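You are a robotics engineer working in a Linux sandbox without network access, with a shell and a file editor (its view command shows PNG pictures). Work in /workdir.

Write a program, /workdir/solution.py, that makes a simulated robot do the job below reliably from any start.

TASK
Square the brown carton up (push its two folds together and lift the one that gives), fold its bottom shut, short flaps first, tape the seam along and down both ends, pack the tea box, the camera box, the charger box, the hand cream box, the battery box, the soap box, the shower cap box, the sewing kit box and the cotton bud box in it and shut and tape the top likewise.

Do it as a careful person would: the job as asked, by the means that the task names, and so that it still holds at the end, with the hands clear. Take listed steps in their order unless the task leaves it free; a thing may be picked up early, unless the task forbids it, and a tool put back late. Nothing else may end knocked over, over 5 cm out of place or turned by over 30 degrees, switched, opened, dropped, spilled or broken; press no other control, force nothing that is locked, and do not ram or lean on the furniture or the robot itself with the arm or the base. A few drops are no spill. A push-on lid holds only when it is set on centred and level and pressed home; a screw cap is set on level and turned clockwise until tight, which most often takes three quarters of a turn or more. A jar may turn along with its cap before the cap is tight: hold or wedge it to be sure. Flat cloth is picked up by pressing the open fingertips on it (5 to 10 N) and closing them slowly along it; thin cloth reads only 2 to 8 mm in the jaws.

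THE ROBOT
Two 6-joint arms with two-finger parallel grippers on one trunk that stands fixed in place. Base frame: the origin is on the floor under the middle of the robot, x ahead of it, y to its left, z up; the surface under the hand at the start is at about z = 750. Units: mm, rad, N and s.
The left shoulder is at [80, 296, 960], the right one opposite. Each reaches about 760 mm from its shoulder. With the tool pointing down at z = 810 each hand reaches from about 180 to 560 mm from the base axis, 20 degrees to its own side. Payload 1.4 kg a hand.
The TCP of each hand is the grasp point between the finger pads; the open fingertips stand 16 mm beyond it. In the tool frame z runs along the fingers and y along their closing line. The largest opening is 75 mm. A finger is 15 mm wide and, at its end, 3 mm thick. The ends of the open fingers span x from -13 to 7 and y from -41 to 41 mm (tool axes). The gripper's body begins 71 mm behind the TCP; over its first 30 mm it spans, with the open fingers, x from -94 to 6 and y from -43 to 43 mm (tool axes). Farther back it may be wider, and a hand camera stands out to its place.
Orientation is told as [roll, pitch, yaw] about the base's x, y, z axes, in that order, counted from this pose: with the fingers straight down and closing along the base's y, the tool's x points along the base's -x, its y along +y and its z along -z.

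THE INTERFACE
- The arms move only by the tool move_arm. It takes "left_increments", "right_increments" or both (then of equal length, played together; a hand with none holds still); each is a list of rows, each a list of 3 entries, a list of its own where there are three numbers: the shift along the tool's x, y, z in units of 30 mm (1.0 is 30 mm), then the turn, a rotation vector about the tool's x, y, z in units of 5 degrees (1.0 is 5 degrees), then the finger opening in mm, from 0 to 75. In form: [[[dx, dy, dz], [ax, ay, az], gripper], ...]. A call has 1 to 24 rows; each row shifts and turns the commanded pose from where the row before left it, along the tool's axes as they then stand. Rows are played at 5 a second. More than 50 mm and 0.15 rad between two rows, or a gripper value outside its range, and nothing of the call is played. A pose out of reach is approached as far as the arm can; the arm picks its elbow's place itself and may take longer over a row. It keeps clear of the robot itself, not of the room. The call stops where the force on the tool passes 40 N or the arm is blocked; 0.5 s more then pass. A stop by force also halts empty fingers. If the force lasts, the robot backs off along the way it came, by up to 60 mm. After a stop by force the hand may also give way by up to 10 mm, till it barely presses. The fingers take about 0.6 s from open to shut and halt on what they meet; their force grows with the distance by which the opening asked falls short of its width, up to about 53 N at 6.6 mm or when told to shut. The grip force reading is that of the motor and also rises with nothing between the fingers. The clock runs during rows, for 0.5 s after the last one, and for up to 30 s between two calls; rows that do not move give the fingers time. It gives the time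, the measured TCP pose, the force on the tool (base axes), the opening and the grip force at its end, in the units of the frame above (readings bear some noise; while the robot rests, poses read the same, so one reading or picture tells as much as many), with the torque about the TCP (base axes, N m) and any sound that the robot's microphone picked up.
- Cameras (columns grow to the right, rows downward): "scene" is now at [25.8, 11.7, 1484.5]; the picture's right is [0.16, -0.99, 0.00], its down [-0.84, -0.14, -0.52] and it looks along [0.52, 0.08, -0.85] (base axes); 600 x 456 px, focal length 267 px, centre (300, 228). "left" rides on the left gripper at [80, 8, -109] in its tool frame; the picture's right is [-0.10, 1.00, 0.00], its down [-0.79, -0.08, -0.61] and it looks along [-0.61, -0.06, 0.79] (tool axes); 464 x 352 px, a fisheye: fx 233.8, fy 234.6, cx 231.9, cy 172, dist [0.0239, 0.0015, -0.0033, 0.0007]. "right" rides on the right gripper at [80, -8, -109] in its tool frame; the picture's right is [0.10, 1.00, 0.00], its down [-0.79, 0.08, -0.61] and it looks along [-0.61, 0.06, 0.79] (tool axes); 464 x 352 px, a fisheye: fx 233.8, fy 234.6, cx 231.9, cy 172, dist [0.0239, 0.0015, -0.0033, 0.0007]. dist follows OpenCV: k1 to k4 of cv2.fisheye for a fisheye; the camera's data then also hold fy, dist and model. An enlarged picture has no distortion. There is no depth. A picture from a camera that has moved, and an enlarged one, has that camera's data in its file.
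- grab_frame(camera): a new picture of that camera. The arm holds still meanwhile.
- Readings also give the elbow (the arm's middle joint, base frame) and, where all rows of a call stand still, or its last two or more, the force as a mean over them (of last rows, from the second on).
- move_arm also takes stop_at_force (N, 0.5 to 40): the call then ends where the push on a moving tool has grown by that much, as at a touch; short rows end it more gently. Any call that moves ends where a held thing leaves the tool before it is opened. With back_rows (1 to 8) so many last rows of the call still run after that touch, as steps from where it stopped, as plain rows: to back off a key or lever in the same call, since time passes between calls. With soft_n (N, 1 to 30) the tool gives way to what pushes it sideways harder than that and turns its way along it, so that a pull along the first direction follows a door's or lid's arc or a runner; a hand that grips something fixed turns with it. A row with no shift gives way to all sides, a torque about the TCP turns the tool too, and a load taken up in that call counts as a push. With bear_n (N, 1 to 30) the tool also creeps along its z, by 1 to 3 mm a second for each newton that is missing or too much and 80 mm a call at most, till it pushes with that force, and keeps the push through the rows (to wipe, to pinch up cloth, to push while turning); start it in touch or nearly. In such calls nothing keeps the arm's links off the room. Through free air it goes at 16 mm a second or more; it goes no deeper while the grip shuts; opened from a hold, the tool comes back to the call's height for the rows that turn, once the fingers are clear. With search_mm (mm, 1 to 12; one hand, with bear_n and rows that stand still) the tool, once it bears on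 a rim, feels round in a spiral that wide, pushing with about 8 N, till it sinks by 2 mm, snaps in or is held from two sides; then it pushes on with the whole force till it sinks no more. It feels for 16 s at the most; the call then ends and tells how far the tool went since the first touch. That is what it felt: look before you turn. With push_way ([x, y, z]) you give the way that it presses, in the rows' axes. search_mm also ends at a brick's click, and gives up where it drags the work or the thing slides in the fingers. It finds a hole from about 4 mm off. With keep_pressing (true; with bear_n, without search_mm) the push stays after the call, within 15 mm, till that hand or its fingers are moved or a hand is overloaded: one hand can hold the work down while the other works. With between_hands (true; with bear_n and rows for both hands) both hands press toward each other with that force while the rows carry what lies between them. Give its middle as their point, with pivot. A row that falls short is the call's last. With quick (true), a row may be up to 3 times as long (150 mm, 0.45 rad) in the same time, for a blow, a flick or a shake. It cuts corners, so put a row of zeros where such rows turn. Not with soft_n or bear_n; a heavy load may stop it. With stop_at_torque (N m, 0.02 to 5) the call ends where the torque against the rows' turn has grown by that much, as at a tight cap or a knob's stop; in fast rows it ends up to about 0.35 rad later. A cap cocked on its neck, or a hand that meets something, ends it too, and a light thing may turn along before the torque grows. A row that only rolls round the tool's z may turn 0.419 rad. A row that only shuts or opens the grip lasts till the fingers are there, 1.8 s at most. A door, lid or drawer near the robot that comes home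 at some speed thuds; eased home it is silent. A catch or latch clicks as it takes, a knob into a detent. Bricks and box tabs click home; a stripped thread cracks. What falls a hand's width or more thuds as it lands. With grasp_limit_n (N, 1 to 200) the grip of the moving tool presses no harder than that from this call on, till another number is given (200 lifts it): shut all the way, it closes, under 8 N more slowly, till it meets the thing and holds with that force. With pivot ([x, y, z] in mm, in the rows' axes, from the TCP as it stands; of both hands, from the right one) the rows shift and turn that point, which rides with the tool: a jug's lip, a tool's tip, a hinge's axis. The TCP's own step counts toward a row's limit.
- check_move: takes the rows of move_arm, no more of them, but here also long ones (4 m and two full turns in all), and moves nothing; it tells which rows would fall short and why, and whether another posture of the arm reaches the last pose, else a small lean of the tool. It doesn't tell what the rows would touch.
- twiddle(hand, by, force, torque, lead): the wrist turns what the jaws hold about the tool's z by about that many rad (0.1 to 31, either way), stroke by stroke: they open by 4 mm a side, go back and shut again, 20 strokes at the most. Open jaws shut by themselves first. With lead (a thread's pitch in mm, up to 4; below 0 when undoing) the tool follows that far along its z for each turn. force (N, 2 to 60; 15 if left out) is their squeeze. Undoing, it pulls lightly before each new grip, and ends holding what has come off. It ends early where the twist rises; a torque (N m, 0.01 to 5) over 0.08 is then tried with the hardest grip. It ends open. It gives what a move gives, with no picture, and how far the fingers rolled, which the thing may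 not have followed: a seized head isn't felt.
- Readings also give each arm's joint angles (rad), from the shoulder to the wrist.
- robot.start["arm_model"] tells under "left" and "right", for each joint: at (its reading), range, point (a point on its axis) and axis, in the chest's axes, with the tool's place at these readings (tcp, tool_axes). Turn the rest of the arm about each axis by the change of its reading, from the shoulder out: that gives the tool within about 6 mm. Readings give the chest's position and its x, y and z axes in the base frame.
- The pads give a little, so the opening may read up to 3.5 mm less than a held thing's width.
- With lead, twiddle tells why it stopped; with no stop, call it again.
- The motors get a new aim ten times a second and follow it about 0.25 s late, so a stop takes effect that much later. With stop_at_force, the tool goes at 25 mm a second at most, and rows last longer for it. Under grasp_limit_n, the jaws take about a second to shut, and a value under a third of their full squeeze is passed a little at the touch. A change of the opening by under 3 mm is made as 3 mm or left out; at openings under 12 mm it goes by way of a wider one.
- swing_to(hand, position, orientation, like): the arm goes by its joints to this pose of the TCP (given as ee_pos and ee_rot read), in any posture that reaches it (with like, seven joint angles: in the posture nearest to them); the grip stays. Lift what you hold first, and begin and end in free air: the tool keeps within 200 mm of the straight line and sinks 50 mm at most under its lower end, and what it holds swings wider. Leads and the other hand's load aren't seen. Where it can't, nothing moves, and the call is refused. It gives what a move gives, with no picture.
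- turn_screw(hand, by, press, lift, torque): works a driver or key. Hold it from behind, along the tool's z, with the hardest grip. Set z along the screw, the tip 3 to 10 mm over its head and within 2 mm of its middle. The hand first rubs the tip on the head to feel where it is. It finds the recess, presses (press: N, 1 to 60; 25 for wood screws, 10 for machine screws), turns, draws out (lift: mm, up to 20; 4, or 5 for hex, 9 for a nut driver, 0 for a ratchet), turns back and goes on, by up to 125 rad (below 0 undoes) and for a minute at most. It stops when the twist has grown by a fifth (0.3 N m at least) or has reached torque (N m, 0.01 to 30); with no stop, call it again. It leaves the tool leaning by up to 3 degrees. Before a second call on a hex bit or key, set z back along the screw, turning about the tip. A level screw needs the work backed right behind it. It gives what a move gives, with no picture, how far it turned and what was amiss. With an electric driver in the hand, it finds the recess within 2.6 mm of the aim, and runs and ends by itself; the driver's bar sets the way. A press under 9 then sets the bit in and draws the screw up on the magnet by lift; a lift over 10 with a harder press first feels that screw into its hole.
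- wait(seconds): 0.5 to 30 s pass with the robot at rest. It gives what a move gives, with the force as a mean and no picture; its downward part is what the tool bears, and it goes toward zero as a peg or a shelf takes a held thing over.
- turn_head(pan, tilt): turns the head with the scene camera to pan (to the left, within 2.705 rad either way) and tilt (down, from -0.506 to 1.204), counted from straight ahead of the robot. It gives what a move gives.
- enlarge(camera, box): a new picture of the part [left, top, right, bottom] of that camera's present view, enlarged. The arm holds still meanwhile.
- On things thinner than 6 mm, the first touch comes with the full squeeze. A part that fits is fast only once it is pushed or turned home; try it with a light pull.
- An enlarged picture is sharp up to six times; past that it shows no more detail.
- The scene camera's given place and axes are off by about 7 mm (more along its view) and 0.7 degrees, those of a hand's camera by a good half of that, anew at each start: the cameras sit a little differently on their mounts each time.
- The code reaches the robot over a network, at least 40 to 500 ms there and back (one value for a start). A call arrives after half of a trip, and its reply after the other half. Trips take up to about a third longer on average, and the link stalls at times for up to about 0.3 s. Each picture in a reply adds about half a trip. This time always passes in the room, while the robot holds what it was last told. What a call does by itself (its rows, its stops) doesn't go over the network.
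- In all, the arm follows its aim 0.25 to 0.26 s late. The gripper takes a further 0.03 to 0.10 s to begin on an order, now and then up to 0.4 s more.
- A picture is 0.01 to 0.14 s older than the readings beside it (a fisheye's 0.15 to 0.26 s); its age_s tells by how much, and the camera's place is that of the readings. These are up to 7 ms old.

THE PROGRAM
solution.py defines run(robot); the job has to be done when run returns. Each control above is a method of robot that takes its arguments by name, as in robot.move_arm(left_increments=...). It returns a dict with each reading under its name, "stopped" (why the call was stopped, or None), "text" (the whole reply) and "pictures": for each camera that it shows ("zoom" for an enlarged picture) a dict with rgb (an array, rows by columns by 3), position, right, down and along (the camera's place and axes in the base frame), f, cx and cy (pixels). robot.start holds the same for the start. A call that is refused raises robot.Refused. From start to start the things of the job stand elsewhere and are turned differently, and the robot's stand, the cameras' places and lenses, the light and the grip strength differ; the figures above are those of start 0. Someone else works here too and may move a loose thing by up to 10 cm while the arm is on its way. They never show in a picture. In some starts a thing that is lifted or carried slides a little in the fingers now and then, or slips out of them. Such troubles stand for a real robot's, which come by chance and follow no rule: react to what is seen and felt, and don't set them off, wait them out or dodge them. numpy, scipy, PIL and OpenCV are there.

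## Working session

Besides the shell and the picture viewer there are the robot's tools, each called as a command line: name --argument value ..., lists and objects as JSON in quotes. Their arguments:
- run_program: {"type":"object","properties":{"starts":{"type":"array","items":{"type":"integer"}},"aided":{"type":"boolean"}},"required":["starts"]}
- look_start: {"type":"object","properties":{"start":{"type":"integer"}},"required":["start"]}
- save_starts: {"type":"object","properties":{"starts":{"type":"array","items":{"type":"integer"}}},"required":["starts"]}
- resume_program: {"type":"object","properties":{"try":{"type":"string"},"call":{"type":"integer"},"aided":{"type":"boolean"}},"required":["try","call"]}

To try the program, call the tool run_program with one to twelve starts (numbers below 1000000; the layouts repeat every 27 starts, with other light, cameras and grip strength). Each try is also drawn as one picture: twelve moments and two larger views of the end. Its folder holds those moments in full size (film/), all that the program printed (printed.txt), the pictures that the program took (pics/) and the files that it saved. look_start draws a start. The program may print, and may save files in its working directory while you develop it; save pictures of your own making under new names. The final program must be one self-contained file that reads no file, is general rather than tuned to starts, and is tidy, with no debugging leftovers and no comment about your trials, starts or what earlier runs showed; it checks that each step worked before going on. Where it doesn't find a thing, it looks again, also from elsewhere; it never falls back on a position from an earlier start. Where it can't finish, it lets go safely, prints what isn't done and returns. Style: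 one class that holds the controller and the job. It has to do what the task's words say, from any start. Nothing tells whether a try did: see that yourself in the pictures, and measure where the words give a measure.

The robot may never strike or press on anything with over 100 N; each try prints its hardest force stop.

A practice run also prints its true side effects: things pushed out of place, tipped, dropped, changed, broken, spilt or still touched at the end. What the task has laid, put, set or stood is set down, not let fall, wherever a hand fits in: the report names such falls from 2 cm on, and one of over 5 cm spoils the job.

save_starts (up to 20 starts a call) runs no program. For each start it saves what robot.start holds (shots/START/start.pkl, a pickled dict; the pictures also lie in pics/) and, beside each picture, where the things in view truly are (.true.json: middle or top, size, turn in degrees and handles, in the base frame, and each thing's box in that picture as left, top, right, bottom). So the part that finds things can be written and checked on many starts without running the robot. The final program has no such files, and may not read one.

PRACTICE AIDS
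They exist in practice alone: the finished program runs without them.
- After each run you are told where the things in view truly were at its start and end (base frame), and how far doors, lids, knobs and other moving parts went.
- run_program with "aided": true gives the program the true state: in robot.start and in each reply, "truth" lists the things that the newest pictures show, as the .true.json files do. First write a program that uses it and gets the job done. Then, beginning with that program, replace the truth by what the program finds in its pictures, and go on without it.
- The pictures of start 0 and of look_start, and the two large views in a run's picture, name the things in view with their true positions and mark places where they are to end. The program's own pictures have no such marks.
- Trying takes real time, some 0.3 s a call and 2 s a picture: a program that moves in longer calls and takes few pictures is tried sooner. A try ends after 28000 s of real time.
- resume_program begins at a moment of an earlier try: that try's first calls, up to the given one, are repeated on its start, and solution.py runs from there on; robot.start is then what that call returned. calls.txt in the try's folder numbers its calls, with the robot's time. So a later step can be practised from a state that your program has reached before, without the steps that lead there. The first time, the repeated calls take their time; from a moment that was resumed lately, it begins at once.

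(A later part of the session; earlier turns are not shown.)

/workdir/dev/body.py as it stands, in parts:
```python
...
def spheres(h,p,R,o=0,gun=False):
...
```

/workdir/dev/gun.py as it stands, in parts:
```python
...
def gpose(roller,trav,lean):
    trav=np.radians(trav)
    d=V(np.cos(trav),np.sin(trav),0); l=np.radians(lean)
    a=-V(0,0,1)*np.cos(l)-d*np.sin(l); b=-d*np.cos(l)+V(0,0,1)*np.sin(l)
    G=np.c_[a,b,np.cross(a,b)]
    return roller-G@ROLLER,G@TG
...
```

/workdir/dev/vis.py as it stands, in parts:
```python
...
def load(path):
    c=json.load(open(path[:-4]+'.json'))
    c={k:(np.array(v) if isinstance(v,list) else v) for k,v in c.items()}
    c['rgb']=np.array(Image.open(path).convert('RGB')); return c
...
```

```bash
cd /workdir && for r in 019 052 057; do echo "=== $r"; cat runs/${r}_start1/src_e1.py; done; cat dev/body.py; cat tmp/t.py; cat show.sh dry.py dev/mk.sh; cat dev/vis.py
```

```text
=== 019
def frame(s):
    t=s.T['brown carton']; y=np.radians(t['yaw']); u=V(np.cos(y),np.sin(y),0); v=np.cross(Z,u)
    O=V(*t['centre'][:2],750)
    return O,u,v,lambda a,b,c: O+a*u+b*v+c*Z
def run(robot):
    s=B(robot)
    O,u,v,P=frame(s)
    RL=axes(u*np.sin(.4)-Z*np.cos(.4),-u)
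    for k in range(3):
        g=s.T['blue tape gun']; y=np.radians(g['yaw']); h=np.array(g['handles'][0])+27*V(np.cos(y),np.sin(y),0)
        s.go(right=(h+V(0,0,70),deg(0,0,g['yaw']),60),left=tip(P(-132,0,80),RL)+(0,))
        s.go(right=(h+V(0,0,-7),),step=12)
        s.go(right=(None,None,0))
        r=s.go(right=[(h+V(0,0,45),),(V(400,-610,825),deg(0,0,38)),(V(400,-610,780),),(None,None,60),(V(400,-610,880),)],step=20)
        if not r['stopped']: print(r['text']); break
        s.go(right=(s.cmd['right'][0]+V(0,0,80),None,60)); s.pic('right')
    def RR(e): e=np.radians(e); return axes(-u*np.cos(e)-Z*np.sin(e)+.5*v,-u*np.sin(e)+Z*np.cos(e))
    def rp(th,e,out=0):
        t=np.radians(th); R=RR(e)
        c=P(120+(170+out)*np.cos(t),0,6+(170+out)*np.sin(t))
        return c-8*R[:,2],R
    def rc(th,e,F,out=0): return loaded('right',rp(th,e,out),(F,V(0,0,8)))
    a=rp(0,50,14)
    s.go(right=(a[0]+V(0,0,60),a[1],26))
    s.fine(right=(a[0]+V(0,0,25),a[1]),left=tip(P(-128,0,15),RL))
    s.go(step=8,right=loaded('right',(a[0]+V(0,0,8),a[1]),(-4*Z,V(0,0,8))),left=loaded('left',tip(P(-126,0,0),RL),(-12*Z,V(0,0,17))))
    s.show('left');s.show('right'); s.ck()
    LS=lambda f: loaded('left',tip(P(-124,0,0),RL),(-12*Z+f*u,V(0,0,17)))
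    s.go(step=8,right=rc(2,50,-20*u-2*Z),left=LS(12))
    s.show('left');s.show('right'); s.pic('right')
    for th,F in ((15,20),(30,17),(50,10),(80,8)):
        t=np.radians(th)
        s.go(step=10,right=rc(th,50,-F*(u*np.cos(t)+Z*np.sin(t))),left=LS(.6*F*np.cos(t)))
        s.show('left');s.show('right'); s.zo(P(80,0,50),110); s.ang()
    s.go(left=tip(P(-230,0,150),RL)); s.ck()
    for th in (100,120,135):
        s.go(step=10,right=rc(th,50+(th-72)*.2,-8*Z-u)); s.show('right'); s.zo(P(0,0,90),110); s.ang()
    for th in (120,105,90):
        s.go(step=10,right=rc(th,50+(th-72)*.2,-4*Z))
    s.show('right'); s.zo(P(0,0,90),110); s.ang()
    s.go(step=10,right=(s.cmd['right'][0]+V(0,-60,70),)); s.zo(P(0,0,90),110); s.ang()
    s.wait(5); s.pic(); s.ang(); s.ck()
=== 052
def run(robot):
    s=B(robot,(48,172)); k=K(s); k.set((413,-82,932),17)
    s.joint(right=(V(400,-520,1000),deg(0,-15,-40),60)); g=s.T['blue tape gun']
    y=np.radians(g['yaw']); h=np.array(g['handles'][0])+48*V(np.cos(y),np.sin(y),0); R=deg(0,0,g['yaw']-180)
    s.joint(right=(h+V(0,0,90),R)); s.fine(right=(h+V(0,0,60),R))
    s.go(right=s.by('right',(0,0,-60)),step=10); s.go(right=(None,None,0),opts=dict(grasp_limit_n=200)); s.show('right'); s.pic('right'); print(s.r['right_gripper_force'])
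    s.go(right=s.by('right',(0,0,130)),step=15); s.pic('right'); s.truth('gun')
    G=lambda a,z,l,Fu=0,Fz=0,b=0: gcmd(k.P(a,b,z),107,l,k.u*Fu+Z*Fz)
    s.joint(right=[(V(420,-520,1080),deg(0,-50,-10)@rv(V(0,0,1.3))),G(260,0,12)]); s.note(robot.turn_head(pan=-0.2,tilt=1.0)); s.go(right=G(170,-40,12)); s.pic(); s.pic('right'); s.truth('gun'); s.show('right'); print(groller(s),k.P(170,0,-40)); s.ck()
=== 057
def run(robot):
    s=B(robot,(52,189)); k=K(s); k.set((413,-82,932),17)
    def G(a,z,l,Fu=0,Fz=0,b=13): return gc(k,a,z,l,Fu,Fz,b,3)
    s.go(step=8,right=[G(160,-68,12,b=4),G(152,-68,12,b=4)]); gline(s,k,'pre')
    for F in (0,1,2,3,4): s.go(right=G(146,-68,12,-F,b=4)); gline(s,k,F)
    s.go(step=8,right=[G(144,-20,12,-4,1,b=4)]); gline(s,k,'wall')
    s.go(step=8,right=[G(144,5,12,-4,1,b=6),G(140,20,12,-3,-2),G(130,24,12,-1,-6)]); gline(s,k,'edge')
    s.go(step=8,right=[G(50,24,12,-1,-8)]); gline(s,k,'top'); s.ck()
    s.go(left=[k.Ls(-80,0,30,30,50),k.Ls(-200,0,80,30,50)]); s.joint(left=lookpose('left',V(470,330,1000),k.P(-60,0,0)))
    for i in range(1,14):
        s.go(step=8,right=G(50-12*i,24,12,0,-8+i*.65)); gline(s,k,(i,round(8-i*.65,1)))
    s.go(step=20,right=[G(-104,60,12),G(-104,120,12),G(220,120,12)]); gline(s,k,'up')
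    gst(s,k,'end',k.P(0,0,0),75); s.ck()
def handpts(o=0):
    S=[]
    for sg in(-1,1):
        S+=[(0,sg*(o/2+1),13,4),(-5,sg*(o/2+3),0,9),(-14,sg*(o/2+5),-18,15),(-8,sg*(o/2+8),-40,15),(-40,sg*(o/2+6),-40,17)]
        S+=[(x,sg*25,-69,19) for x in(-12,-45,-79)]
    S+=[(-44,0,-105,32),(-44,0,-135,34),(20,0,-122,10),(50,0,-122,10),(88,0,-118,18),(-44,0,-170,40),(5,0,-175,40),(-88,0,-175,38)]
    return np.array(S,float)
GUN=np.array([(187,-33,z,13) for z in(-14,14)]+[(175,-6,0,6),(150,-25,12,20),(150,-25,-12,20)]+[(79+30*np.cos(a),29.5+30*np.sin(a),z,25) for a in np.arange(6)*np.pi/3 for z in(-4,4)]+[(x,0,0,16) for x in(-30,-60,-92)],float)
GUN[:,1]*=-1
def spheres(h,p,R,o=0,gun=False):
    q,m=ik(h,p,R); sg=1 if h=='left' else -1
    az=-sg*q[0]; r=V(np.cos(az),np.sin(az),0); e=q[1]+q[2]-A2
    S0=V(60.2,300*sg,960.1)+20*r; E=S0+L1*(r*np.sin(q[1])+Z*np.cos(q[1])); W=E+L2*(r*np.sin(e)+Z*np.cos(e))
    f=q[1]+q[2]; d=r*np.sin(f)+Z*np.cos(f); E2=W-245*d
    A=[np.r_[S0+(E-S0)*t,45] for t in np.linspace(0,1,6)]+[np.r_[E2+(W-E2)*t,45-10*t] for t in np.linspace(0,1,7)]
    Hd=handpts(o)
    if gun: Hd=np.r_[Hd,GUN]
    return np.r_[np.array(A),np.c_[p+Hd[:,:3]@R.T,Hd[:,3]]]
def gap(A,Bb): return (np.linalg.norm(A[:,None,:3]-Bb[None,:,:3],axis=2)-A[:,None,3]-Bb[None,:,3]).min()
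import sys; sys.path.insert(0,'dev')
for f in 'base gun sq body'.split(): exec(open(f'dev/{f}.py').read())
k=K(None)
rng=np.random.default_rng(0)
def best(c,yaw,lean=52):
    k.set((*c,932),yaw)
    Rs=[gpose(k.P(a,0,z),90+yaw,lean) for a,z in((-120,20),(-135,-45))]
    mR=min(ik('right',*w)[1] for w in Rs); SR=np.concatenate([spheres('right',*w,22,True) for w in Rs])
    res=[]
    for i in range(2500):
        a,b=rng.uniform(-90,60),rng.uniform(-20,62); l=rng.uniform(0,50); az=rng.uniform(-180,180); z=V(sn(l)*cs(az),sn(l)*sn(az),-cs(l)); ro=rng.uniform(-180,180)
        R=zx(z,V(cs(ro),sn(ro),0)); p=k.P(a,b,7)-17*z
        if ik('left',p,R)[1]<.15: continue
        S=spheres('left',p,R)
        if (S[:,2]-S[:,3])[14:].min()<930: continue
        res.append((gap(S,SR),a,b,l,az,ro))
    print(c,yaw,'mR %.2f'%mR,np.array(max(res)) if res else None)
for c in((413,-82),(380,-150),(450,-150),(450,-80)):
    for yaw in(17,30,45,60): best(c,yaw)
#!/bin/sh
# show.sh [skip] [cols] [scale]
cd /workdir; d=$(./last.sh); grep -v ^reach $d/log.txt | cut -c1-240; python3 mont.py tmp/a.png ${2:-4} ${3:-0.6} $(ls $d/pics/*.png | tail -n +$((${1:-0}+1)))
"""kinematic dry run of the loader's files (no physics): finds unreachable poses"""
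import sys,os,re,pickle,numpy as np
sys.path.insert(0,'/workdir/dev'); os.makedirs('/workdir/tmp/dry',exist_ok=True); os.chdir('/workdir/tmp/dry')
G={'__name__':'exp'}
for f in re.search(r'in "(.*)"\.split',open('/workdir/solution.py').read()).group(1).split(): exec(compile(open('/workdir/'+f).read(),f,'exec'),G)
class R:
    start=pickle.load(open(f'/workdir/shots/{sys.argv[1] if len(sys.argv)>1 else 1}/start.pkl','rb'))
    def __getattr__(s,n): return lambda **k: dict(s.start,stopped=None,text='',truth=[],pictures=dict(s.start['pictures'],zoom=s.start['pictures']['scene']))
B=G['B']; B.pose=lambda s,h: s.cmd[h] if h in s.cmd else (np.array(s.r[h+'_ee_pos']),G['rpy'](*s.r[h+'_ee_rot']))
B.show=B.ang=B.ck=B.truth=lambda *a,**k:None
G['run'](R()); print('dry ok')
#!/bin/sh
# loader for development runs: the program is the given files, run in order
cat > /workdir/solution.py <<EOT
import sys, traceback
sys.path.insert(0, '/workdir/dev')
_log = open('log.txt', 'w', buffering=1)
_G = {'__name__': 'exp'}
for _f in "$*".split():
    _src = open('/workdir/' + _f).read()
    open('src_' + _f.split('/')[-1], 'w').write(_src)
    exec(compile(_src, _f, 'exec'), _G)
def run(robot):
    out = sys.stdout
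    sys.stdout = _log
    try:
        _G['run'](robot)
    except Exception:
        traceback.print_exc(file=_log); print(traceback.format_exc()[-600:], file=out)
    sys.stdout = out
EOT
import numpy as np, json, cv2
from PIL import Image
def load(path):
    c=json.load(open(path[:-4]+'.json'))
    c={k:(np.array(v) if isinstance(v,list) else v) for k,v in c.items()}
    c['rgb']=np.array(Image.open(path).convert('RGB')); return c
def proj(c,P):
    d=np.asarray(P,float)-c['position']; x,y,z=d@c['right'],d@c['down'],d@c['along']
    if 'dist' in c and c.get('model')=='fisheye':
        r=np.hypot(x,y)+1e-9; t=np.arctan2(r,z); k=c['dist']; td=t*(1+k[0]*t**2+k[1]*t**4+k[2]*t**6+k[3]*t**8)
        return np.stack([c['cx']+c['f']*td*x/r,c['cy']+c['fy']*td*y/r],-1)
    return np.stack([c['cx']+c['f']*x/z,c['cy']+c['f']*y/z],-1)
def ray(c,uv):
    uv=np.asarray(uv,float); x=(uv[...,0]-c['cx'])/c['f']; y=(uv[...,1]-c['cy'])/c.get('fy',c['f']); z=np.ones_like(x)
    if c.get('model')=='fisheye':
        td=np.hypot(x,y)+1e-9; t=td.copy(); k=c['dist']
        for _ in range(8): t=td/(1+k[0]*t**2+k[1]*t**4+k[2]*t**6+k[3]*t**8)
        x,y,z=x/td*np.sin(t),y/td*np.sin(t),np.cos(t)
    d=x[...,None]*c['right']+y[...,None]*c['down']+z[...,None]*c['along']
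    return d/np.linalg.norm(d,axis=-1,keepdims=True)
def hit(c,uv,z):
    d=ray(c,uv); return c['position']+d*((z-c['position'][2])/d[...,2])[...,None]
def rect(c,o,a,b,ra,rb,s=3,grid=20):
    A=np.arange(ra[0],ra[1],1/s); B=np.arange(rb[1],rb[0],-1/s)
    P=np.asarray(o)+A[None,:,None]*np.asarray(a)+B[:,None,None]*np.asarray(b)
    uv=(proj(c,P)-.5).astype(np.float32)
    im=cv2.remap(c['rgb'],uv[...,0],uv[...,1],cv2.INTER_CUBIC)
    if grid:
        ov=im.copy()
        for g in range(int(np.ceil(ra[0]/grid))*grid,int(ra[1]),grid):
            x=int((g-ra[0])*s); cv2.line(ov,(x,0),(x,im.shape[0]),(0,255,0),1); cv2.putText(im,str(g),(x+2,12),0,.35,(255,255,255)); cv2.putText(ov,str(g),(x+2,12),0,.35,(255,255,255))
        for g in range(int(np.ceil(rb[0]/grid))*grid,int(rb[1]),grid):
            y=int((rb[1]-g)*s); cv2.line(ov,(0,y),(im.shape[1],y),(0,255,0),1); cv2.putText(im,str(g),(2,y-2),0,.35,(255,255,255)); cv2.putText(ov,str(g),(2,y-2),0,.35,(255,255,255))
        im=cv2.addWeighted(im,.75,ov,.25,0)
    return im
def save(im,p): Image.fromarray(im).save(p)
```

View /workdir/start0/pics/000_scene.png

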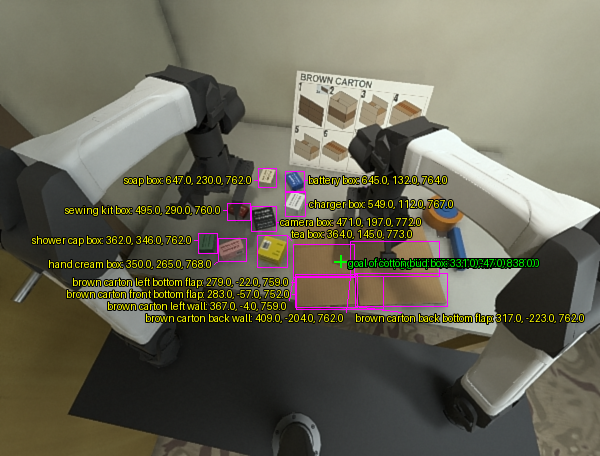

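```bash
cd /workdir && ls shots shots/1 shots/1/pics; python3 -c "
import json
t=json.load(open('shots/1/pics/000_scene.true.json'))
print(type(t)); 
for x in (t if isinstance(t,list) else t['things']): print(x)
" | cut -c1-260; python3 -c "import matplotlib; print(matplotlib.__version__)"
```

```text
shots:
0
1
10
11
12
13
2
27
28
29
3
30
31
32
33
34
4
5
6
7
8
9

shots/1:
pics
start.pkl

shots/1/pics:
000_left.json
000_left.png
000_left.true.json
000_right.json
000_right.png
000_right.true.json
000_scene.json
000_scene.png
000_scene.true.json
<class 'dict'>
{'name': 'brown carton', 'centre': [470.0, -60.0, 752.0], 'size': [240.0, 101.0, 4.0], 'yaw': -90.0, 'tilt': 0, 'foot_top_z': [750.0, 753.0]}
{'name': 'tea box', 'centre': [409.0, 318.0, 773.0], 'size': [66.0, 46.0, 62.0], 'yaw': -147.0, 'tilt': 90, 'foot_top_z': [750.0, 796.0], 'box': [161, 218, 198, 255]}
{'name': 'brown carton inside', 'top': [425.0, -60.0, 838.0], 'size': [228.0, 158.0], 'yaw': -90.0}
{'name': 'camera box', 'centre': [517.0, 304.0, 772.0], 'size': [66.0, 50.0, 45.0], 'yaw': 94.0, 'tilt': 0, 'foot_top_z': [750.0, 795.0], 'box': [179, 190, 207, 215]}
{'name': 'charger box', 'centre': [616.0, 211.0, 767.0], 'size': [64.0, 48.0, 34.0], 'yaw': -134.0, 'tilt': 0, 'foot_top_z': [750.0, 784.0], 'box': [223, 164, 246, 191]}
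{'name': 'hand cream box', 'centre': [540.0, 130.0, 768.0], 'size': [68.0, 36.0, 36.0], 'yaw': -87.0, 'tilt': 0, 'foot_top_z': [750.0, 786.0], 'box': [243, 190, 269, 208]}
{'name': 'battery box', 'centre': [711.0, -104.0, 764.0], 'size': [60.0, 45.0, 28.0], 'yaw': -3.0, 'tilt': 0, 'foot_top_z': [750.0, 778.0], 'box': [329, 147, 345, 168]}
{'name': 'soap box', 'centre': [449.0, 214.0, 762.0], 'size': [62.0, 44.0, 24.0], 'yaw': 11.0, 'tilt': 0, 'foot_top_z': [750.0, 774.0], 'box': [214, 214, 232, 239]}
{'name': 'shower cap box', 'centre': [713.0, 95.0, 762.0], 'size': [56.0, 42.0, 24.0], 'yaw': -14.0, 'tilt': 0, 'foot_top_z': [750.0, 774.0], 'box': [264, 145, 283, 166]}
{'name': 'sewing kit box', 'centre': [340.0, 221.0, 760.0], 'size': [60.0, 40.0, 20.0], 'yaw': 140.0, 'tilt': 0, 'foot_top_z': [750.0, 770.0], 'box': [198, 250, 228, 278]}
{'name': 'cotton bud box', 'centre': [660.0, -239.0, 761.0], 'size': [68.0, 40.0, 22.0], 'yaw': 65.0, 'tilt': 0, 'foot_top_z': [750.0, 772.0], 'box': [368, 161, 395, 182]}
{'name': 'blue tape gun', 'centre': [488.0, -461.0, 779.0], 'size': [307.0, 125.0, 58.0], 'yaw': 2.0, 'tilt': 0, 'foot_top_z': [750.0, 808.0], 'handles': [[395.0, -482.0, 779.0]], 'box': [441, 168, 503, 273]}
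{'name': 'brown carton back bottom flap', 'centre': [376.0, -230.0, 762.0], 'handles': [[341.0, -269.0, 762.0]], 'moves': 'turns', 'axis': [0.0, -1.0, 0.0], 'pivot': [419.0, -230.0, 762.0], 'now': 0.0, 'shut_open': [90.0, 0.0], 'box': [343, 240, 438, 273]}
{'name': 'brown carton left bottom flap', 'centre': [380.0, -25.0, 759.0], 'handles': [[345.0, -52.0, 760.0]], 'moves': 'turns', 'axis': [0.0, -1.0, 0.03], 'pivot': [423.0, -25.0, 759.0], 'now': 0.0, 'shut_open': [90.0, 0.0], 'box': [277, 237, 342, 269]}
{'name': 'brown carton left wall', 'centre': [470.0, -25.0, 759.0], 'moves': 'turns', 'axis': [-1.0, 0.0, 0.0], 'pivot': [470.0, -110.0, 760.0], 'now': 2.0, 'shut_open': [90.0, 0.0], 'box': [278, 208, 342, 239]}
{'name': 'brown carton front bottom flap', 'centre': [376.0, -60.0, 752.0], 'handles': [[341.0, -21.0, 752.0]], 'moves': 'turns', 'axis': [0.0, 1.0, 0.0], 'pivot': [419.0, -60.0, 752.0], 'now': 0.0, 'shut_open': [90.0, 0.0], 'box': [277, 241, 369, 273]}Traceback (most recent call last):
  File "<string>", line 1, in <module>
    import matplotlib; print(matplotlib.__version__)
    ^^^^^^^^^^^^^^^^^
ModuleNotFoundError: No module named 'matplotlib'
```

```bash
cd /workdir
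cat > tmp/lay.py <<'E'
import json,glob,numpy as np,cv2
ims=[]
for s in range(14):
    T={}
    for f in glob.glob(f'shots/{s}/pics/*.true.json'):
        t=json.load(open(f))
        for x in t['things']: T[x['name']]=x
    im=np.full((330,450,3),255,np.uint8); sc=.3
    px=lambda p:(int(225-p[1]*sc),int(320-p[0]*sc))
    for y,c in((300,(200,120,0)),(-300,(0,0,220))): cv2.circle(im,px((60,y)),int(490*sc),c,1)
    def box(c,l,w,yaw,col,th=-1):
        a=np.radians(yaw); u=np.array([np.cos(a),np.sin(a)]); v=np.array([-u[1],u[0]]); P=np.array([px(np.array(c[:2])+u*l/2*i+v*w/2*j) for i,j in((1,1),(1,-1),(-1,-1),(-1,1))])
        cv2.fillPoly(im,[P],col) if th<0 else cv2.polylines(im,[P],True,col,th)
    c=T['brown carton']; a=np.radians(c['yaw']); u=np.array([np.cos(a),np.sin(a)]); v=np.array([-u[1],u[0]]); O=np.array(c['centre'][:2])
    box(O+85*u,410,271,c['yaw'],(120,160,200)); cv2.line(im,px(O-190*v-600*u),px(O-190*v+600*u),(0,0,0))
    rr=[]
    for n,t in T.items():
        if n.endswith(' box'):
            sz=sorted(t['size']); box(t['centre'],sz[2],sz[1],t['yaw'],(0,150,0)); d=np.array(t['centre'][:2])-O
            rr.append((round(np.hypot(t['centre'][0]-60,t['centre'][1]-300)),round(np.hypot(t['centre'][0]-60,t['centre'][1]+300)),round(d@u),round(d@v)))
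        elif 'gun' in n: box(t['centre'],307,125,t['yaw'],(255,0,0),2); d=np.array(t['centre'][:2])-O; g=(round(d@u),round(d@v),(t['yaw']-c['yaw']-90+180)%360-180); cv2.circle(im,px(t['handles'][0]),3,(255,0,0),-1)
        elif 'carton' not in n: print('other',t)
    print(s,g,sorted(rr))
    cv2.putText(im,str(s),(5,20),0,.7,(0,0,0)); ims.append(im)
ims+= [ims[0]*0]*2
cv2.imwrite('tmp/a.png',np.vstack([np.hstack(ims[i*4:i*4+4]) for i in range(4)]))
E
python3 tmp/lay.py
```

```text
Traceback (most recent call last):
  File "/workdir/tmp/lay.py", line 23, in <module>
    print(s,g,sorted(rr))
            ^
NameError: name 'g' is not defined
```

View /workdir/tmp/a.png

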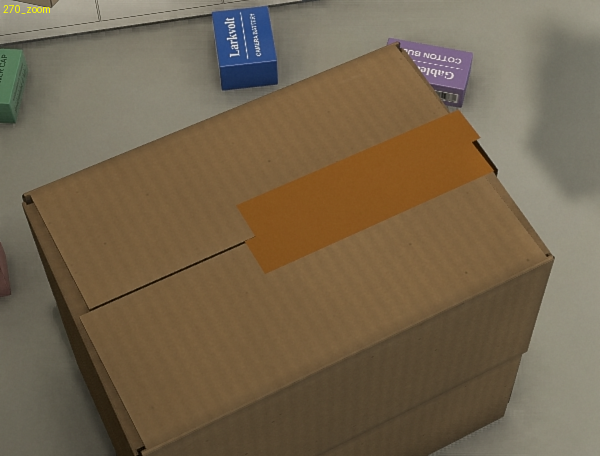

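```bash
cd /workdir && sed -i 's/^    rr=\[\]/    rr=[]; g=None/' tmp/lay.py && python3 tmp/lay.py
```

```text
0 None [(292, 635, -302, 39), (305, 713, -378, 67), (341, 539, -181, 27), (424, 645, -210, 143), (435, 733, -296, 186), (524, 639, -111, 201), (591, 791, -206, 322), (609, 727, -110, 299), (706, 596, 132, 231)]
1 (401, 18, 2.0) [(291, 591, -281, -130), (349, 710, -378, -61), (398, 645, -274, -21), (457, 757, -364, 47), (509, 644, -190, 70), (563, 755, -271, 146), (684, 763, -155, 243), (766, 680, 44, 241), (807, 603, 179, 190)]Traceback (most recent call last):
  File "/workdir/tmp/lay.py", line 14, in <module>
    c=T['brown carton']; a=np.radians(c['yaw']); u=np.array([np.cos(a),np.sin(a)]); v=np.array([-u[1],u[0]]); O=np.array(c['centre'][:2])
      ~^^^^^^^^^^^^^^^^
KeyError: 'brown carton'
```

View /workdir/tmp/a.png

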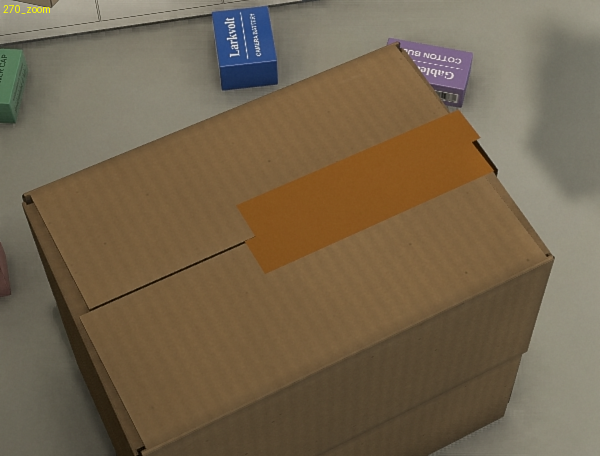

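```bash
cd /workdir && python3 - <<'E'
s=open('tmp/lay.py').read()
s=s.replace("c=T['brown carton'];","CC=[(375,-38,12),(470,-60,0),(500,-131,7),(456,-123,-12),(325,-192,-43),(520,-110,0),(481,-19,15),(377,15,-3),(442,-74,-10),(420,-10,0),(524,-111,-17),(410,-70,4),(389,-138,-5),(466,-101,4)][s]; c=dict(centre=CC[:2],yaw=CC[2]-90);")
s=s.replace("glob.glob(f'shots/{s}/pics/*.true.json')","glob.glob(f'shots/{s}/pics/*.true.json')+glob.glob(f'shots/{s+27}/pics/*.true.json')")
open('tmp/lay.py','w').write(s)
E
python3 tmp/lay.py
```

```text
0 None [(292, 635, -302, 39), (305, 713, -378, 67), (341, 539, -181, 27), (424, 645, -210, 143), (435, 733, -296, 186), (524, 639, -110, 201), (591, 790, -205, 322), (610, 728, -110, 300), (706, 596, 132, 231)]
1 (401, 18, 2.0) [(291, 591, -281, -130), (349, 710, -378, -61), (398, 645, -274, -21), (457, 757, -364, 47), (509, 644, -190, 70), (563, 755, -271, 146), (684, 763, -155, 243), (766, 680, 44, 241), (807, 603, 179, 190)]
2 None [(382, 554, -275, -63), (413, 707, -405, 22), (507, 575, -190, 30), (529, 797, -413, 140), (650, 712, -179, 191), (670, 800, -262, 249), (714, 688, -77, 204), (786, 652, 54, 192), (893, 671, 186, 210)]
3 None [(337, 506, -213, -160), (359, 662, -365, -117), (426, 604, -271, -53), (446, 736, -410, -36), (458, 533, -180, -43), (535, 608, -207, 45), (662, 753, -274, 184), (708, 674, -129, 203), (767, 634, -14, 223)]
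4 None [(437, 514, -254, -99), (453, 672, -412, -141), (524, 605, -339, -30), (532, 485, -209, 2), (625, 611, -317, 80), (724, 560, -204, 194), (735, 406, -8, 186), (738, 502, -122, 207), (778, 341, 117, 190)]
5 None [(390, 711, -405, -70), (415, 518, -190, -108), (498, 703, -315, 29), (508, 577, -172, -11), (613, 807, -339, 149), (711, 716, -116, 187), (720, 823, -242, 240), (788, 680, 22, 199), (887, 678, 163, 217)]
6 None [(366, 598, -217, -17), (423, 792, -381, 97), (437, 699, -255, 82), (538, 721, -176, 157), (538, 869, -365, 212), (623, 812, -185, 255), (630, 723, -74, 204), (732, 785, -12, 286), (740, 708, 81, 224)]
7 (367, 113, -16.0) [(277, 560, -179, -69), (310, 703, -316, -26), (329, 816, -448, -56), (413, 640, -188, 73), (456, 796, -346, 118), (457, 726, -257, 126), (537, 695, -157, 194), (598, 599, 3, 201), (678, 578, 107, 233)]
8 None [(325, 647, -320, -116), (433, 681, -307, -8), (471, 603, -198, 18), (539, 797, -383, 92), (547, 713, -270, 105), (653, 795, -286, 212), (654, 715, -181, 202), (750, 677, -33, 259), (778, 595, 97, 226)]
9 None [(263, 662, -317, -97), (357, 651, -257, -7), (430, 783, -367, 66), (448, 620, -163, 63), (517, 800, -320, 157), (538, 726, -208, 168), (583, 696, -130, 195), (623, 644, -32, 198), (746, 562, 191, 193)]
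10 None [(351, 688, -352, -226), (381, 554, -200, -188), (477, 694, -309, -89), (487, 580, -177, -83), (586, 758, -323, 19), (598, 675, -212, 33), (664, 760, -266, 100), (803, 728, -84, 220), (833, 684, 12, 224)]
11 None [(234, 635, -367, -91), (312, 456, -170, -106), (358, 722, -397, 35), (380, 572, -221, 15), (471, 740, -333, 144), (603, 624, -78, 191), (611, 725, -180, 249), (700, 617, 37, 229), (745, 575, 131, 205)]
12 None [(255, 630, -406, -111), (320, 503, -258, -84), (447, 580, -258, 55), (536, 644, -258, 149), (583, 773, -373, 216), (647, 647, -159, 231), (663, 599, -90, 216), (733, 587, 2, 242), (780, 506, 140, 190)]
13 None [(383, 566, -249, -39), (465, 727, -356, 82), (492, 588, -184, 50), (589, 676, -181, 158), (678, 749, -169, 249), (691, 850, -285, 299), (738, 706, -45, 254), (827, 658, 125, 238), (894, 633, 247, 209)]
```

View /workdir/tmp/a.png

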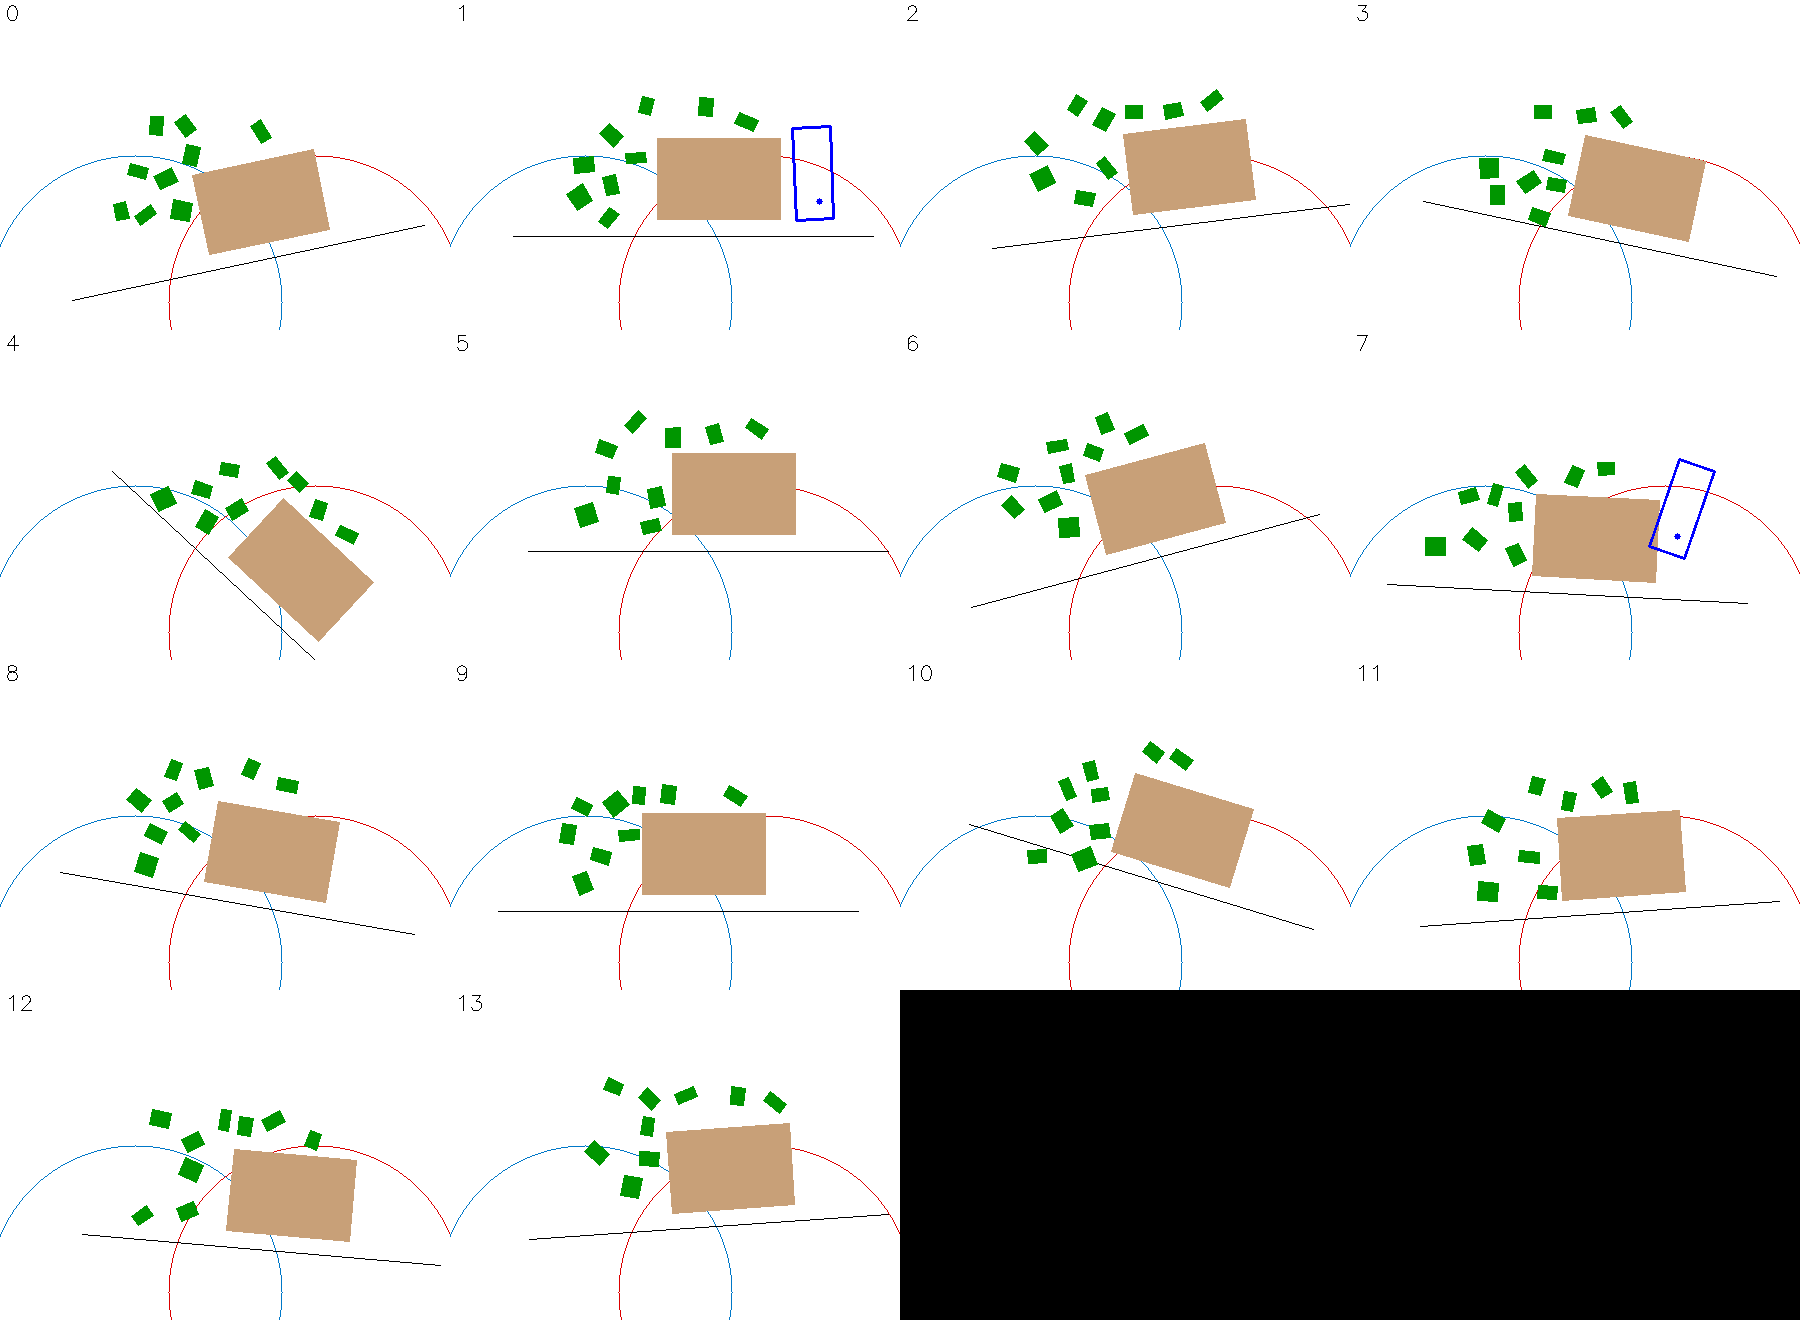

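```bash
cd /workdir
cat > tmp/t2.py <<'E'
import sys; sys.path.insert(0,'dev')
for f in 'base gun sq body'.split(): exec(open(f'dev/{f}.py').read())
k=K(None)
def mg(h,W): return min(ik(h,*w[:2])[1] for w in W)
def bar(z0):
    b=-9
    for yw in(0,-10,-20,-30):
        d=rv(Z*rad(yw))@k.u; R=zx(-d*sn(36)-Z*cs(36),-d)
        m=mg('right',[tip(k.P(-55,-30,z),R) for z in(-16,100)])
        if m>.05: return -yw
    return 99
def lp():
    for p in(20,30,10,40,50):
        if mg('left',[Lp(k,be,0,p=p,sg=sg) for be in(0,40,80) for sg in(1,-1)]+[Lp(k,0,60,p=p,sg=sg) for sg in(1,-1)])>.05: return p
    return 99
def gun():
    y=np.degrees(np.arctan2(k.v[1],k.v[0]))+90
    return mg('right',[gpose(k.P(a,0,z),y,l) for a,z,l in((165,-65,12),(140,20,12),(0,20,12),(-120,20,52),(-135,-50,52),(-200,-30,52))])
def crease(h):
    n=k.u*(1 if h=='right' else -1)
    for l in(45,35,25,15,5):
        R=zx(-n*sn(l)-Z*cs(l),n)
        Rs=[R] if h=='left' else [rv(Z*rad(y))@R for y in(0,-20,-40)]
        for i,R in enumerate(Rs):
            if mg(h,[tip(k.c+n*(120-a)+Z*z,R) for a,z in((-20,70),(45,45),(62,15),(48,-65))])>.05: return f'{l}/{i*20}'
    return 'x'
def anchor():
    y=np.degrees(np.arctan2(k.v[1],k.v[0]))+90
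    SR=np.concatenate([spheres('right',*gpose(k.P(a,0,z),y,l),22,True) for a,z,l in((-120,20,52),(-135,-45,52),(-40,20,30))])
    res=[(-99,)]
    for a in(-70,-40,-10,20):
      for l in(30,45,60):
        for az in(-130,-110,-90,-70,-50):
          for ro in(-90,-45,0,45,90):
            z=V(sn(l)*cs(az),sn(l)*sn(az),-cs(l)); R=zx(z,-Z)@rv(Z*rad(ro)); p=k.P(a,62,7)-17*z
            if ik('left',p,R)[1]<.1: continue
            S=spheres('left',p,R); lo=S[14:][(S[14:,2]-S[14:,3])<k.c[2]+2]
            if len(lo) and (np.abs((lo[:,:3]-k.c)@k.v)-lo[:,3]<90).any(): continue
            res.append((round(gap(S,SR)),a,l,az,ro))
    return max(res)
for x in(380,420,460):
  for y in(-100,-170,-240,-310):
    for yaw in(15,30,45):
        o=[]
        for z in(932,):
            k.set((x,y,z),yaw); o+=[bar(z),lp(),round(gun(),2),crease('left'),crease('right'),anchor()]
        k.set((x,y,851),yaw); o+=['top',bar(z),lp(),round(gun(),2)]
        print(x,y,yaw,*o)
E
time python3 tmp/t2.py
```

```text
380 -100 15 0 20 0.36 45/0 45/20 (-1, -70, 45, -90, 0) top 0 99 0.14
380 -100 30 10 20 0.48 45/0 45/40 (23, -70, 60, -90, -45) top 0 50 0.3
380 -100 45 30 20 0.54 45/0 x (49, 20, 60, -90, -45) top 0 50 0.11
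380 -170 15 0 20 0.38 45/0 45/40 (-1, -70, 45, -90, 0) top 0 40 0.16
380 -170 30 20 20 0.47 45/0 x (34, -70, 60, -90, -45) top 0 30 0.14
380 -170 45 99 20 0.29 45/0 x (52, 20, 60, -90, -45) top 10 40 -0.04
380 -240 15 20 20 0.4 45/0 45/40 (-15, -40, 45, -70, 0) top 0 20 0.16
380 -240 30 30 20 0.33 45/0 x (43, -70, 60, -110, -45) top 0 20 -0.01
380 -240 45 99 20 0.09 45/0 x (52, 20, 60, -90, -45) top 20 20 -0.21
380 -310 15 30 20 0.38 45/0 x (-3, -70, 60, -90, -45) top 0 20 0.01
380 -310 30 99 20 0.12 45/0 x (39, -70, 60, -90, -45) top 20 20 -0.17
380 -310 45 99 20 0.02 x x (43, -70, 60, -90, -45) top 99 20 -0.29
420 -100 15 0 20 0.43 45/0 45/40 (-10, -70, 45, -90, 0) top 0 99 0.28
420 -100 30 20 20 0.57 45/0 45/40 (10, -70, 60, -90, -45) top 0 50 0.31
420 -100 45 30 20 0.54 45/0 x (44, -70, 60, -110, -45) top 10 40 0.11
420 -170 15 10 20 0.46 45/0 45/40 (-10, -70, 45, -90, 0) top 0 40 0.31
420 -170 30 20 20 0.55 45/0 x (21, -70, 60, -90, -45) top 0 30 0.15
420 -170 45 99 20 0.3 45/0 x (52, 20, 60, -90, -45) top 20 30 -0.04
420 -240 15 20 20 0.51 45/0 x (-15, -70, 45, -70, 0) top 0 20 0.19
420 -240 30 30 20 0.36 45/0 x (37, -70, 60, -90, -45) top 10 20 0.0
420 -240 45 99 20 0.1 45/0 x (43, -70, 60, -90, -45) top 30 20 -0.2
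420 -310 15 30 20 0.43 x x (-21, -70, 60, -70, -90) top 10 20 0.05
420 -310 30 99 20 0.15 x x (39, -70, 60, -90, -45) top 20 20 -0.14
420 -310 45 99 20 0.02 x x (43, -70, 60, -90, -45) top 99 20 -0.33
460 -100 15 10 20 0.51 45/0 45/40 (-20, -70, 45, -70, 0) top 0 99 0.36
460 -100 30 20 20 0.63 45/0 x (-2, -70, 45, -90, 0) top 0 40 0.33
460 -100 45 99 20 0.54 45/0 x (43, -70, 60, -90, -45) top 20 30 0.13
460 -170 15 10 20 0.55 45/0 45/40 (-26, -40, 45, -70, -90) top 0 20 0.36
460 -170 30 30 20 0.55 45/0 x (6, -70, 60, -90, -45) top 10 30 0.18
460 -170 45 99 20 0.33 45/0 x (43, -70, 60, -90, -45) top 20 20 -0.02
460 -240 15 20 20 0.57 45/0 x (-26, -70, 60, -70, -90) top 0 20 0.23
460 -240 30 99 20 0.41 45/0 x (27, -70, 60, -90, -45) top 20 20 0.03
460 -240 45 99 20 0.13 45/0 x (43, -70, 60, -90, -45) top 30 20 -0.16
460 -310 15 30 20 0.51 x x (-27, -70, 60, -70, -45) top 10 20 0.09
460 -310 30 99 20 0.2 x x (5, -70, 60, -70, -45) top 30 20 -0.1
460 -310 45 99 20 0.03 x x (37, -70, 60, -90, -90) top 99 20 -0.43
real	0m2.710s
user	0m2.790s
sys	0m0.044s
```

```bash
cd /workdir && cat > tmp/t3.py <<'E'
import sys; sys.path.insert(0,'dev')
for f in 'base gun sq body'.split(): exec(open(f'dev/{f}.py').read())
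k=K(None)
def anchor(lean,dy):
    y=np.degrees(np.arctan2(k.v[1],k.v[0]))+90+dy
    W=[gpose(k.P(a,0,z),y,lean) for a,z in((-120,20),(-135,-45))]
    m=min(ik('right',*w)[1] for w in W)
    SR=np.concatenate([spheres('right',*w,22,True) for w in W])
    low=(SR[:,2]-SR[:,3]).min()-750
    res=[(-99,)]
    for a in(-90,-60,-20,20):
      for l in(15,30,45,60):
        for az in(-130,-110,-90,-70,-50):
          for ro in(-90,-45,0,45,90):
            z=V(sn(l)*cs(az),sn(l)*sn(az),-cs(l)); R=zx(z,-Z)@rv(Z*rad(ro)); p=k.P(a,62,7)-17*z
            if ik('left',p,R)[1]<.1: continue
            S=spheres('left',p,R); lo=S[14:][(S[14:,2]-S[14:,3])<k.c[2]+2]
            if len(lo) and (np.abs((lo[:,:3]-k.c)@k.v)-lo[:,3]<90).any(): continue
            res.append((round(gap(S,SR)),a,l,az,ro))
    return f'm{m:.2f} low{low:.0f} {max(res)}'
for z in(932,851):
 for x,y in((390,-130),(440,-130),(400,-200),(440,-200)):
  for yaw in(12,22):
    k.set((x,y,z),yaw)
    print(z,x,y,yaw,*[f'| {l},{d}: '+anchor(l,d) for l,d in((52,0),(70,0),(88,0),(52,18),(70,18))])
E
time python3 tmp/t3.py
```

```text
932 390 -130 12 | 52,0: m0.42 low124 (1, -90, 45, -90, 0) | 70,0: m0.38 low124 (-15, -90, 60, -90, -45) | 88,0: m0.36 low124 (-9, -90, 45, -90, 45) | 52,18: m0.62 low124 (8, -90, 45, -90, -45) | 70,18: m0.46 low124 (21, -90, 45, -90, 0)
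932 390 -130 22 | 52,0: m0.52 low124 (10, -60, 45, -90, 0) | 70,0: m0.46 low124 (20, -60, 60, -90, 0) | 88,0: m0.37 low124 (27, -90, 45, -90, 0) | 52,18: m0.57 low124 (39, -60, 60, -90, -45) | 70,18: m0.35 low124 (37, -90, 60, -90, -45)
932 440 -130 12 | 52,0: m0.52 low124 (-19, -90, 45, -90, 0) | 70,0: m0.48 low124 (-17, -90, 45, -90, 45) | 88,0: m0.45 low124 (9, -20, 45, -50, 90) | 52,18: m0.64 low124 (-6, -90, 30, -70, 0) | 70,18: m0.48 low124 (19, -90, 60, -90, -45)
932 440 -130 22 | 52,0: m0.64 low124 (-3, -60, 45, -70, 0) | 70,0: m0.53 low124 (20, -60, 60, -90, 0) | 88,0: m0.39 low124 (23, -60, 60, -90, 0) | 52,18: m0.58 low124 (30, -90, 60, -90, -45) | 70,18: m0.36 low124 (30, -60, 60, -90, 0)
932 400 -200 12 | 52,0: m0.49 low124 (-10, -90, 45, -90, 0) | 70,0: m0.44 low124 (12, -90, 45, -90, 0) | 88,0: m0.33 low124 (21, -90, 45, -90, 0) | 52,18: m0.57 low124 (15, -90, 60, -90, -45) | 70,18: m0.32 low124 (21, -90, 45, -90, 0)
932 400 -200 22 | 52,0: m0.58 low124 (4, -90, 60, -90, -45) | 70,0: m0.37 low124 (27, -20, 60, -90, 0) | 88,0: m0.17 low124 (38, -20, 60, -90, 0) | 52,18: m0.39 low124 (41, -90, 60, -110, -45) | 70,18: m0.24 low124 (39, -90, 60, -110, -45)
932 440 -200 12 | 52,0: m0.59 low124 (-20, -90, 45, -90, 0) | 70,0: m0.51 low124 (-12, -90, 60, -90, -45) | 88,0: m0.36 low124 (13, -60, 45, -90, 45) | 52,18: m0.57 low124 (2, -90, 60, -90, -45) | 70,18: m0.34 low124 (19, -90, 60, -90, -45)
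932 440 -200 22 | 52,0: m0.59 low124 (-7, -90, 60, -90, -45) | 70,0: m0.39 low124 (20, -60, 60, -90, 0) | 88,0: m0.19 low124 (28, 20, 45, -70, 90) | 52,18: m0.43 low124 (36, -60, 60, -90, -45) | 70,18: m0.25 low124 (37, -90, 60, -90, -45)
851 390 -130 12 | 52,0: m0.42 low43 (12, -90, 60, -110, 0) | 70,0: m0.38 low43 (1, -90, 45, -90, 0) | 88,0: m0.36 low43 (21, -60, 30, -70, -90) | 52,18: m0.30 low43 (25, -20, 45, -90, 0) | 70,18: m0.20 low43 (32, -90, 60, -110, 0)
851 390 -130 22 | 52,0: m0.35 low43 (31, -20, 45, -90, 0) | 70,0: m0.27 low43 (33, -20, 60, -90, 0) | 88,0: m0.20 low43 (46, -60, 60, -110, 0) | 52,18: m0.19 low43 (40, -20, 60, -90, 0) | 70,18: m0.03 low43 (40, -20, 60, -90, 0)
851 440 -130 12 | 52,0: m0.51 low43 (1, -90, 45, -90, 0) | 70,0: m0.48 low43 (6, -90, 45, -90, 0) | 88,0: m0.44 low43 (44, 20, 45, -50, 90) | 52,18: m0.33 low43 (22, -90, 60, -90, -45) | 70,18: m0.23 low43 (31, -60, 45, -90, 0)
851 440 -130 22 | 52,0: m0.37 low43 (21, -60, 45, -90, 0) | 70,0: m0.30 low43 (29, -60, 45, -90, 0) | 88,0: m0.22 low43 (43, 20, 45, -70, 45) | 52,18: m0.21 low43 (40, -60, 60, -90, -45) | 70,18: m0.05 low43 (40, -20, 60, -90, 0)
851 400 -200 12 | 52,0: m0.31 low43 (14, -60, 45, -90, 0) | 70,0: m0.23 low43 (25, -90, 60, -110, 0) | 88,0: m0.15 low43 (44, 20, 45, -50, -45) | 52,18: m0.16 low43 (24, -90, 60, -90, -45) | 70,18: m-0.01 low43 (32, -90, 60, -110, 0)
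851 400 -200 22 | 52,0: m0.20 low43 (23, -60, 60, -110, 0) | 70,0: m0.07 low43 (42, -60, 60, -110, 0) | 88,0: m-0.05 low43 (59, 20, 45, -90, 45) | 52,18: m0.05 low43 (45, -60, 60, -110, -45) | 70,18: m-0.20 low43 (48, -60, 60, -110, 0)
851 440 -200 12 | 52,0: m0.35 low43 (1, -90, 45, -90, 0) | 70,0: m0.27 low43 (13, -90, 45, -90, 0) | 88,0: m0.19 low43 (41, 20, 45, -70, 90) | 52,18: m0.18 low43 (21, -90, 60, -90, -45) | 70,18: m0.02 low43 (31, -60, 45, -90, 0)
851 440 -200 22 | 52,0: m0.22 low43 (16, -90, 45, -90, -45) | 70,0: m0.09 low43 (31, -90, 60, -110, 0) | 88,0: m-0.02 low43 (51, 20, 45, -70, 45) | 52,18: m0.07 low43 (40, -60, 60, -90, -45) | 70,18: m-0.17 low43 (40, -20, 60, -90, 0)
real	0m5.927s
user	0m6.092s
sys	0m0.036s
```

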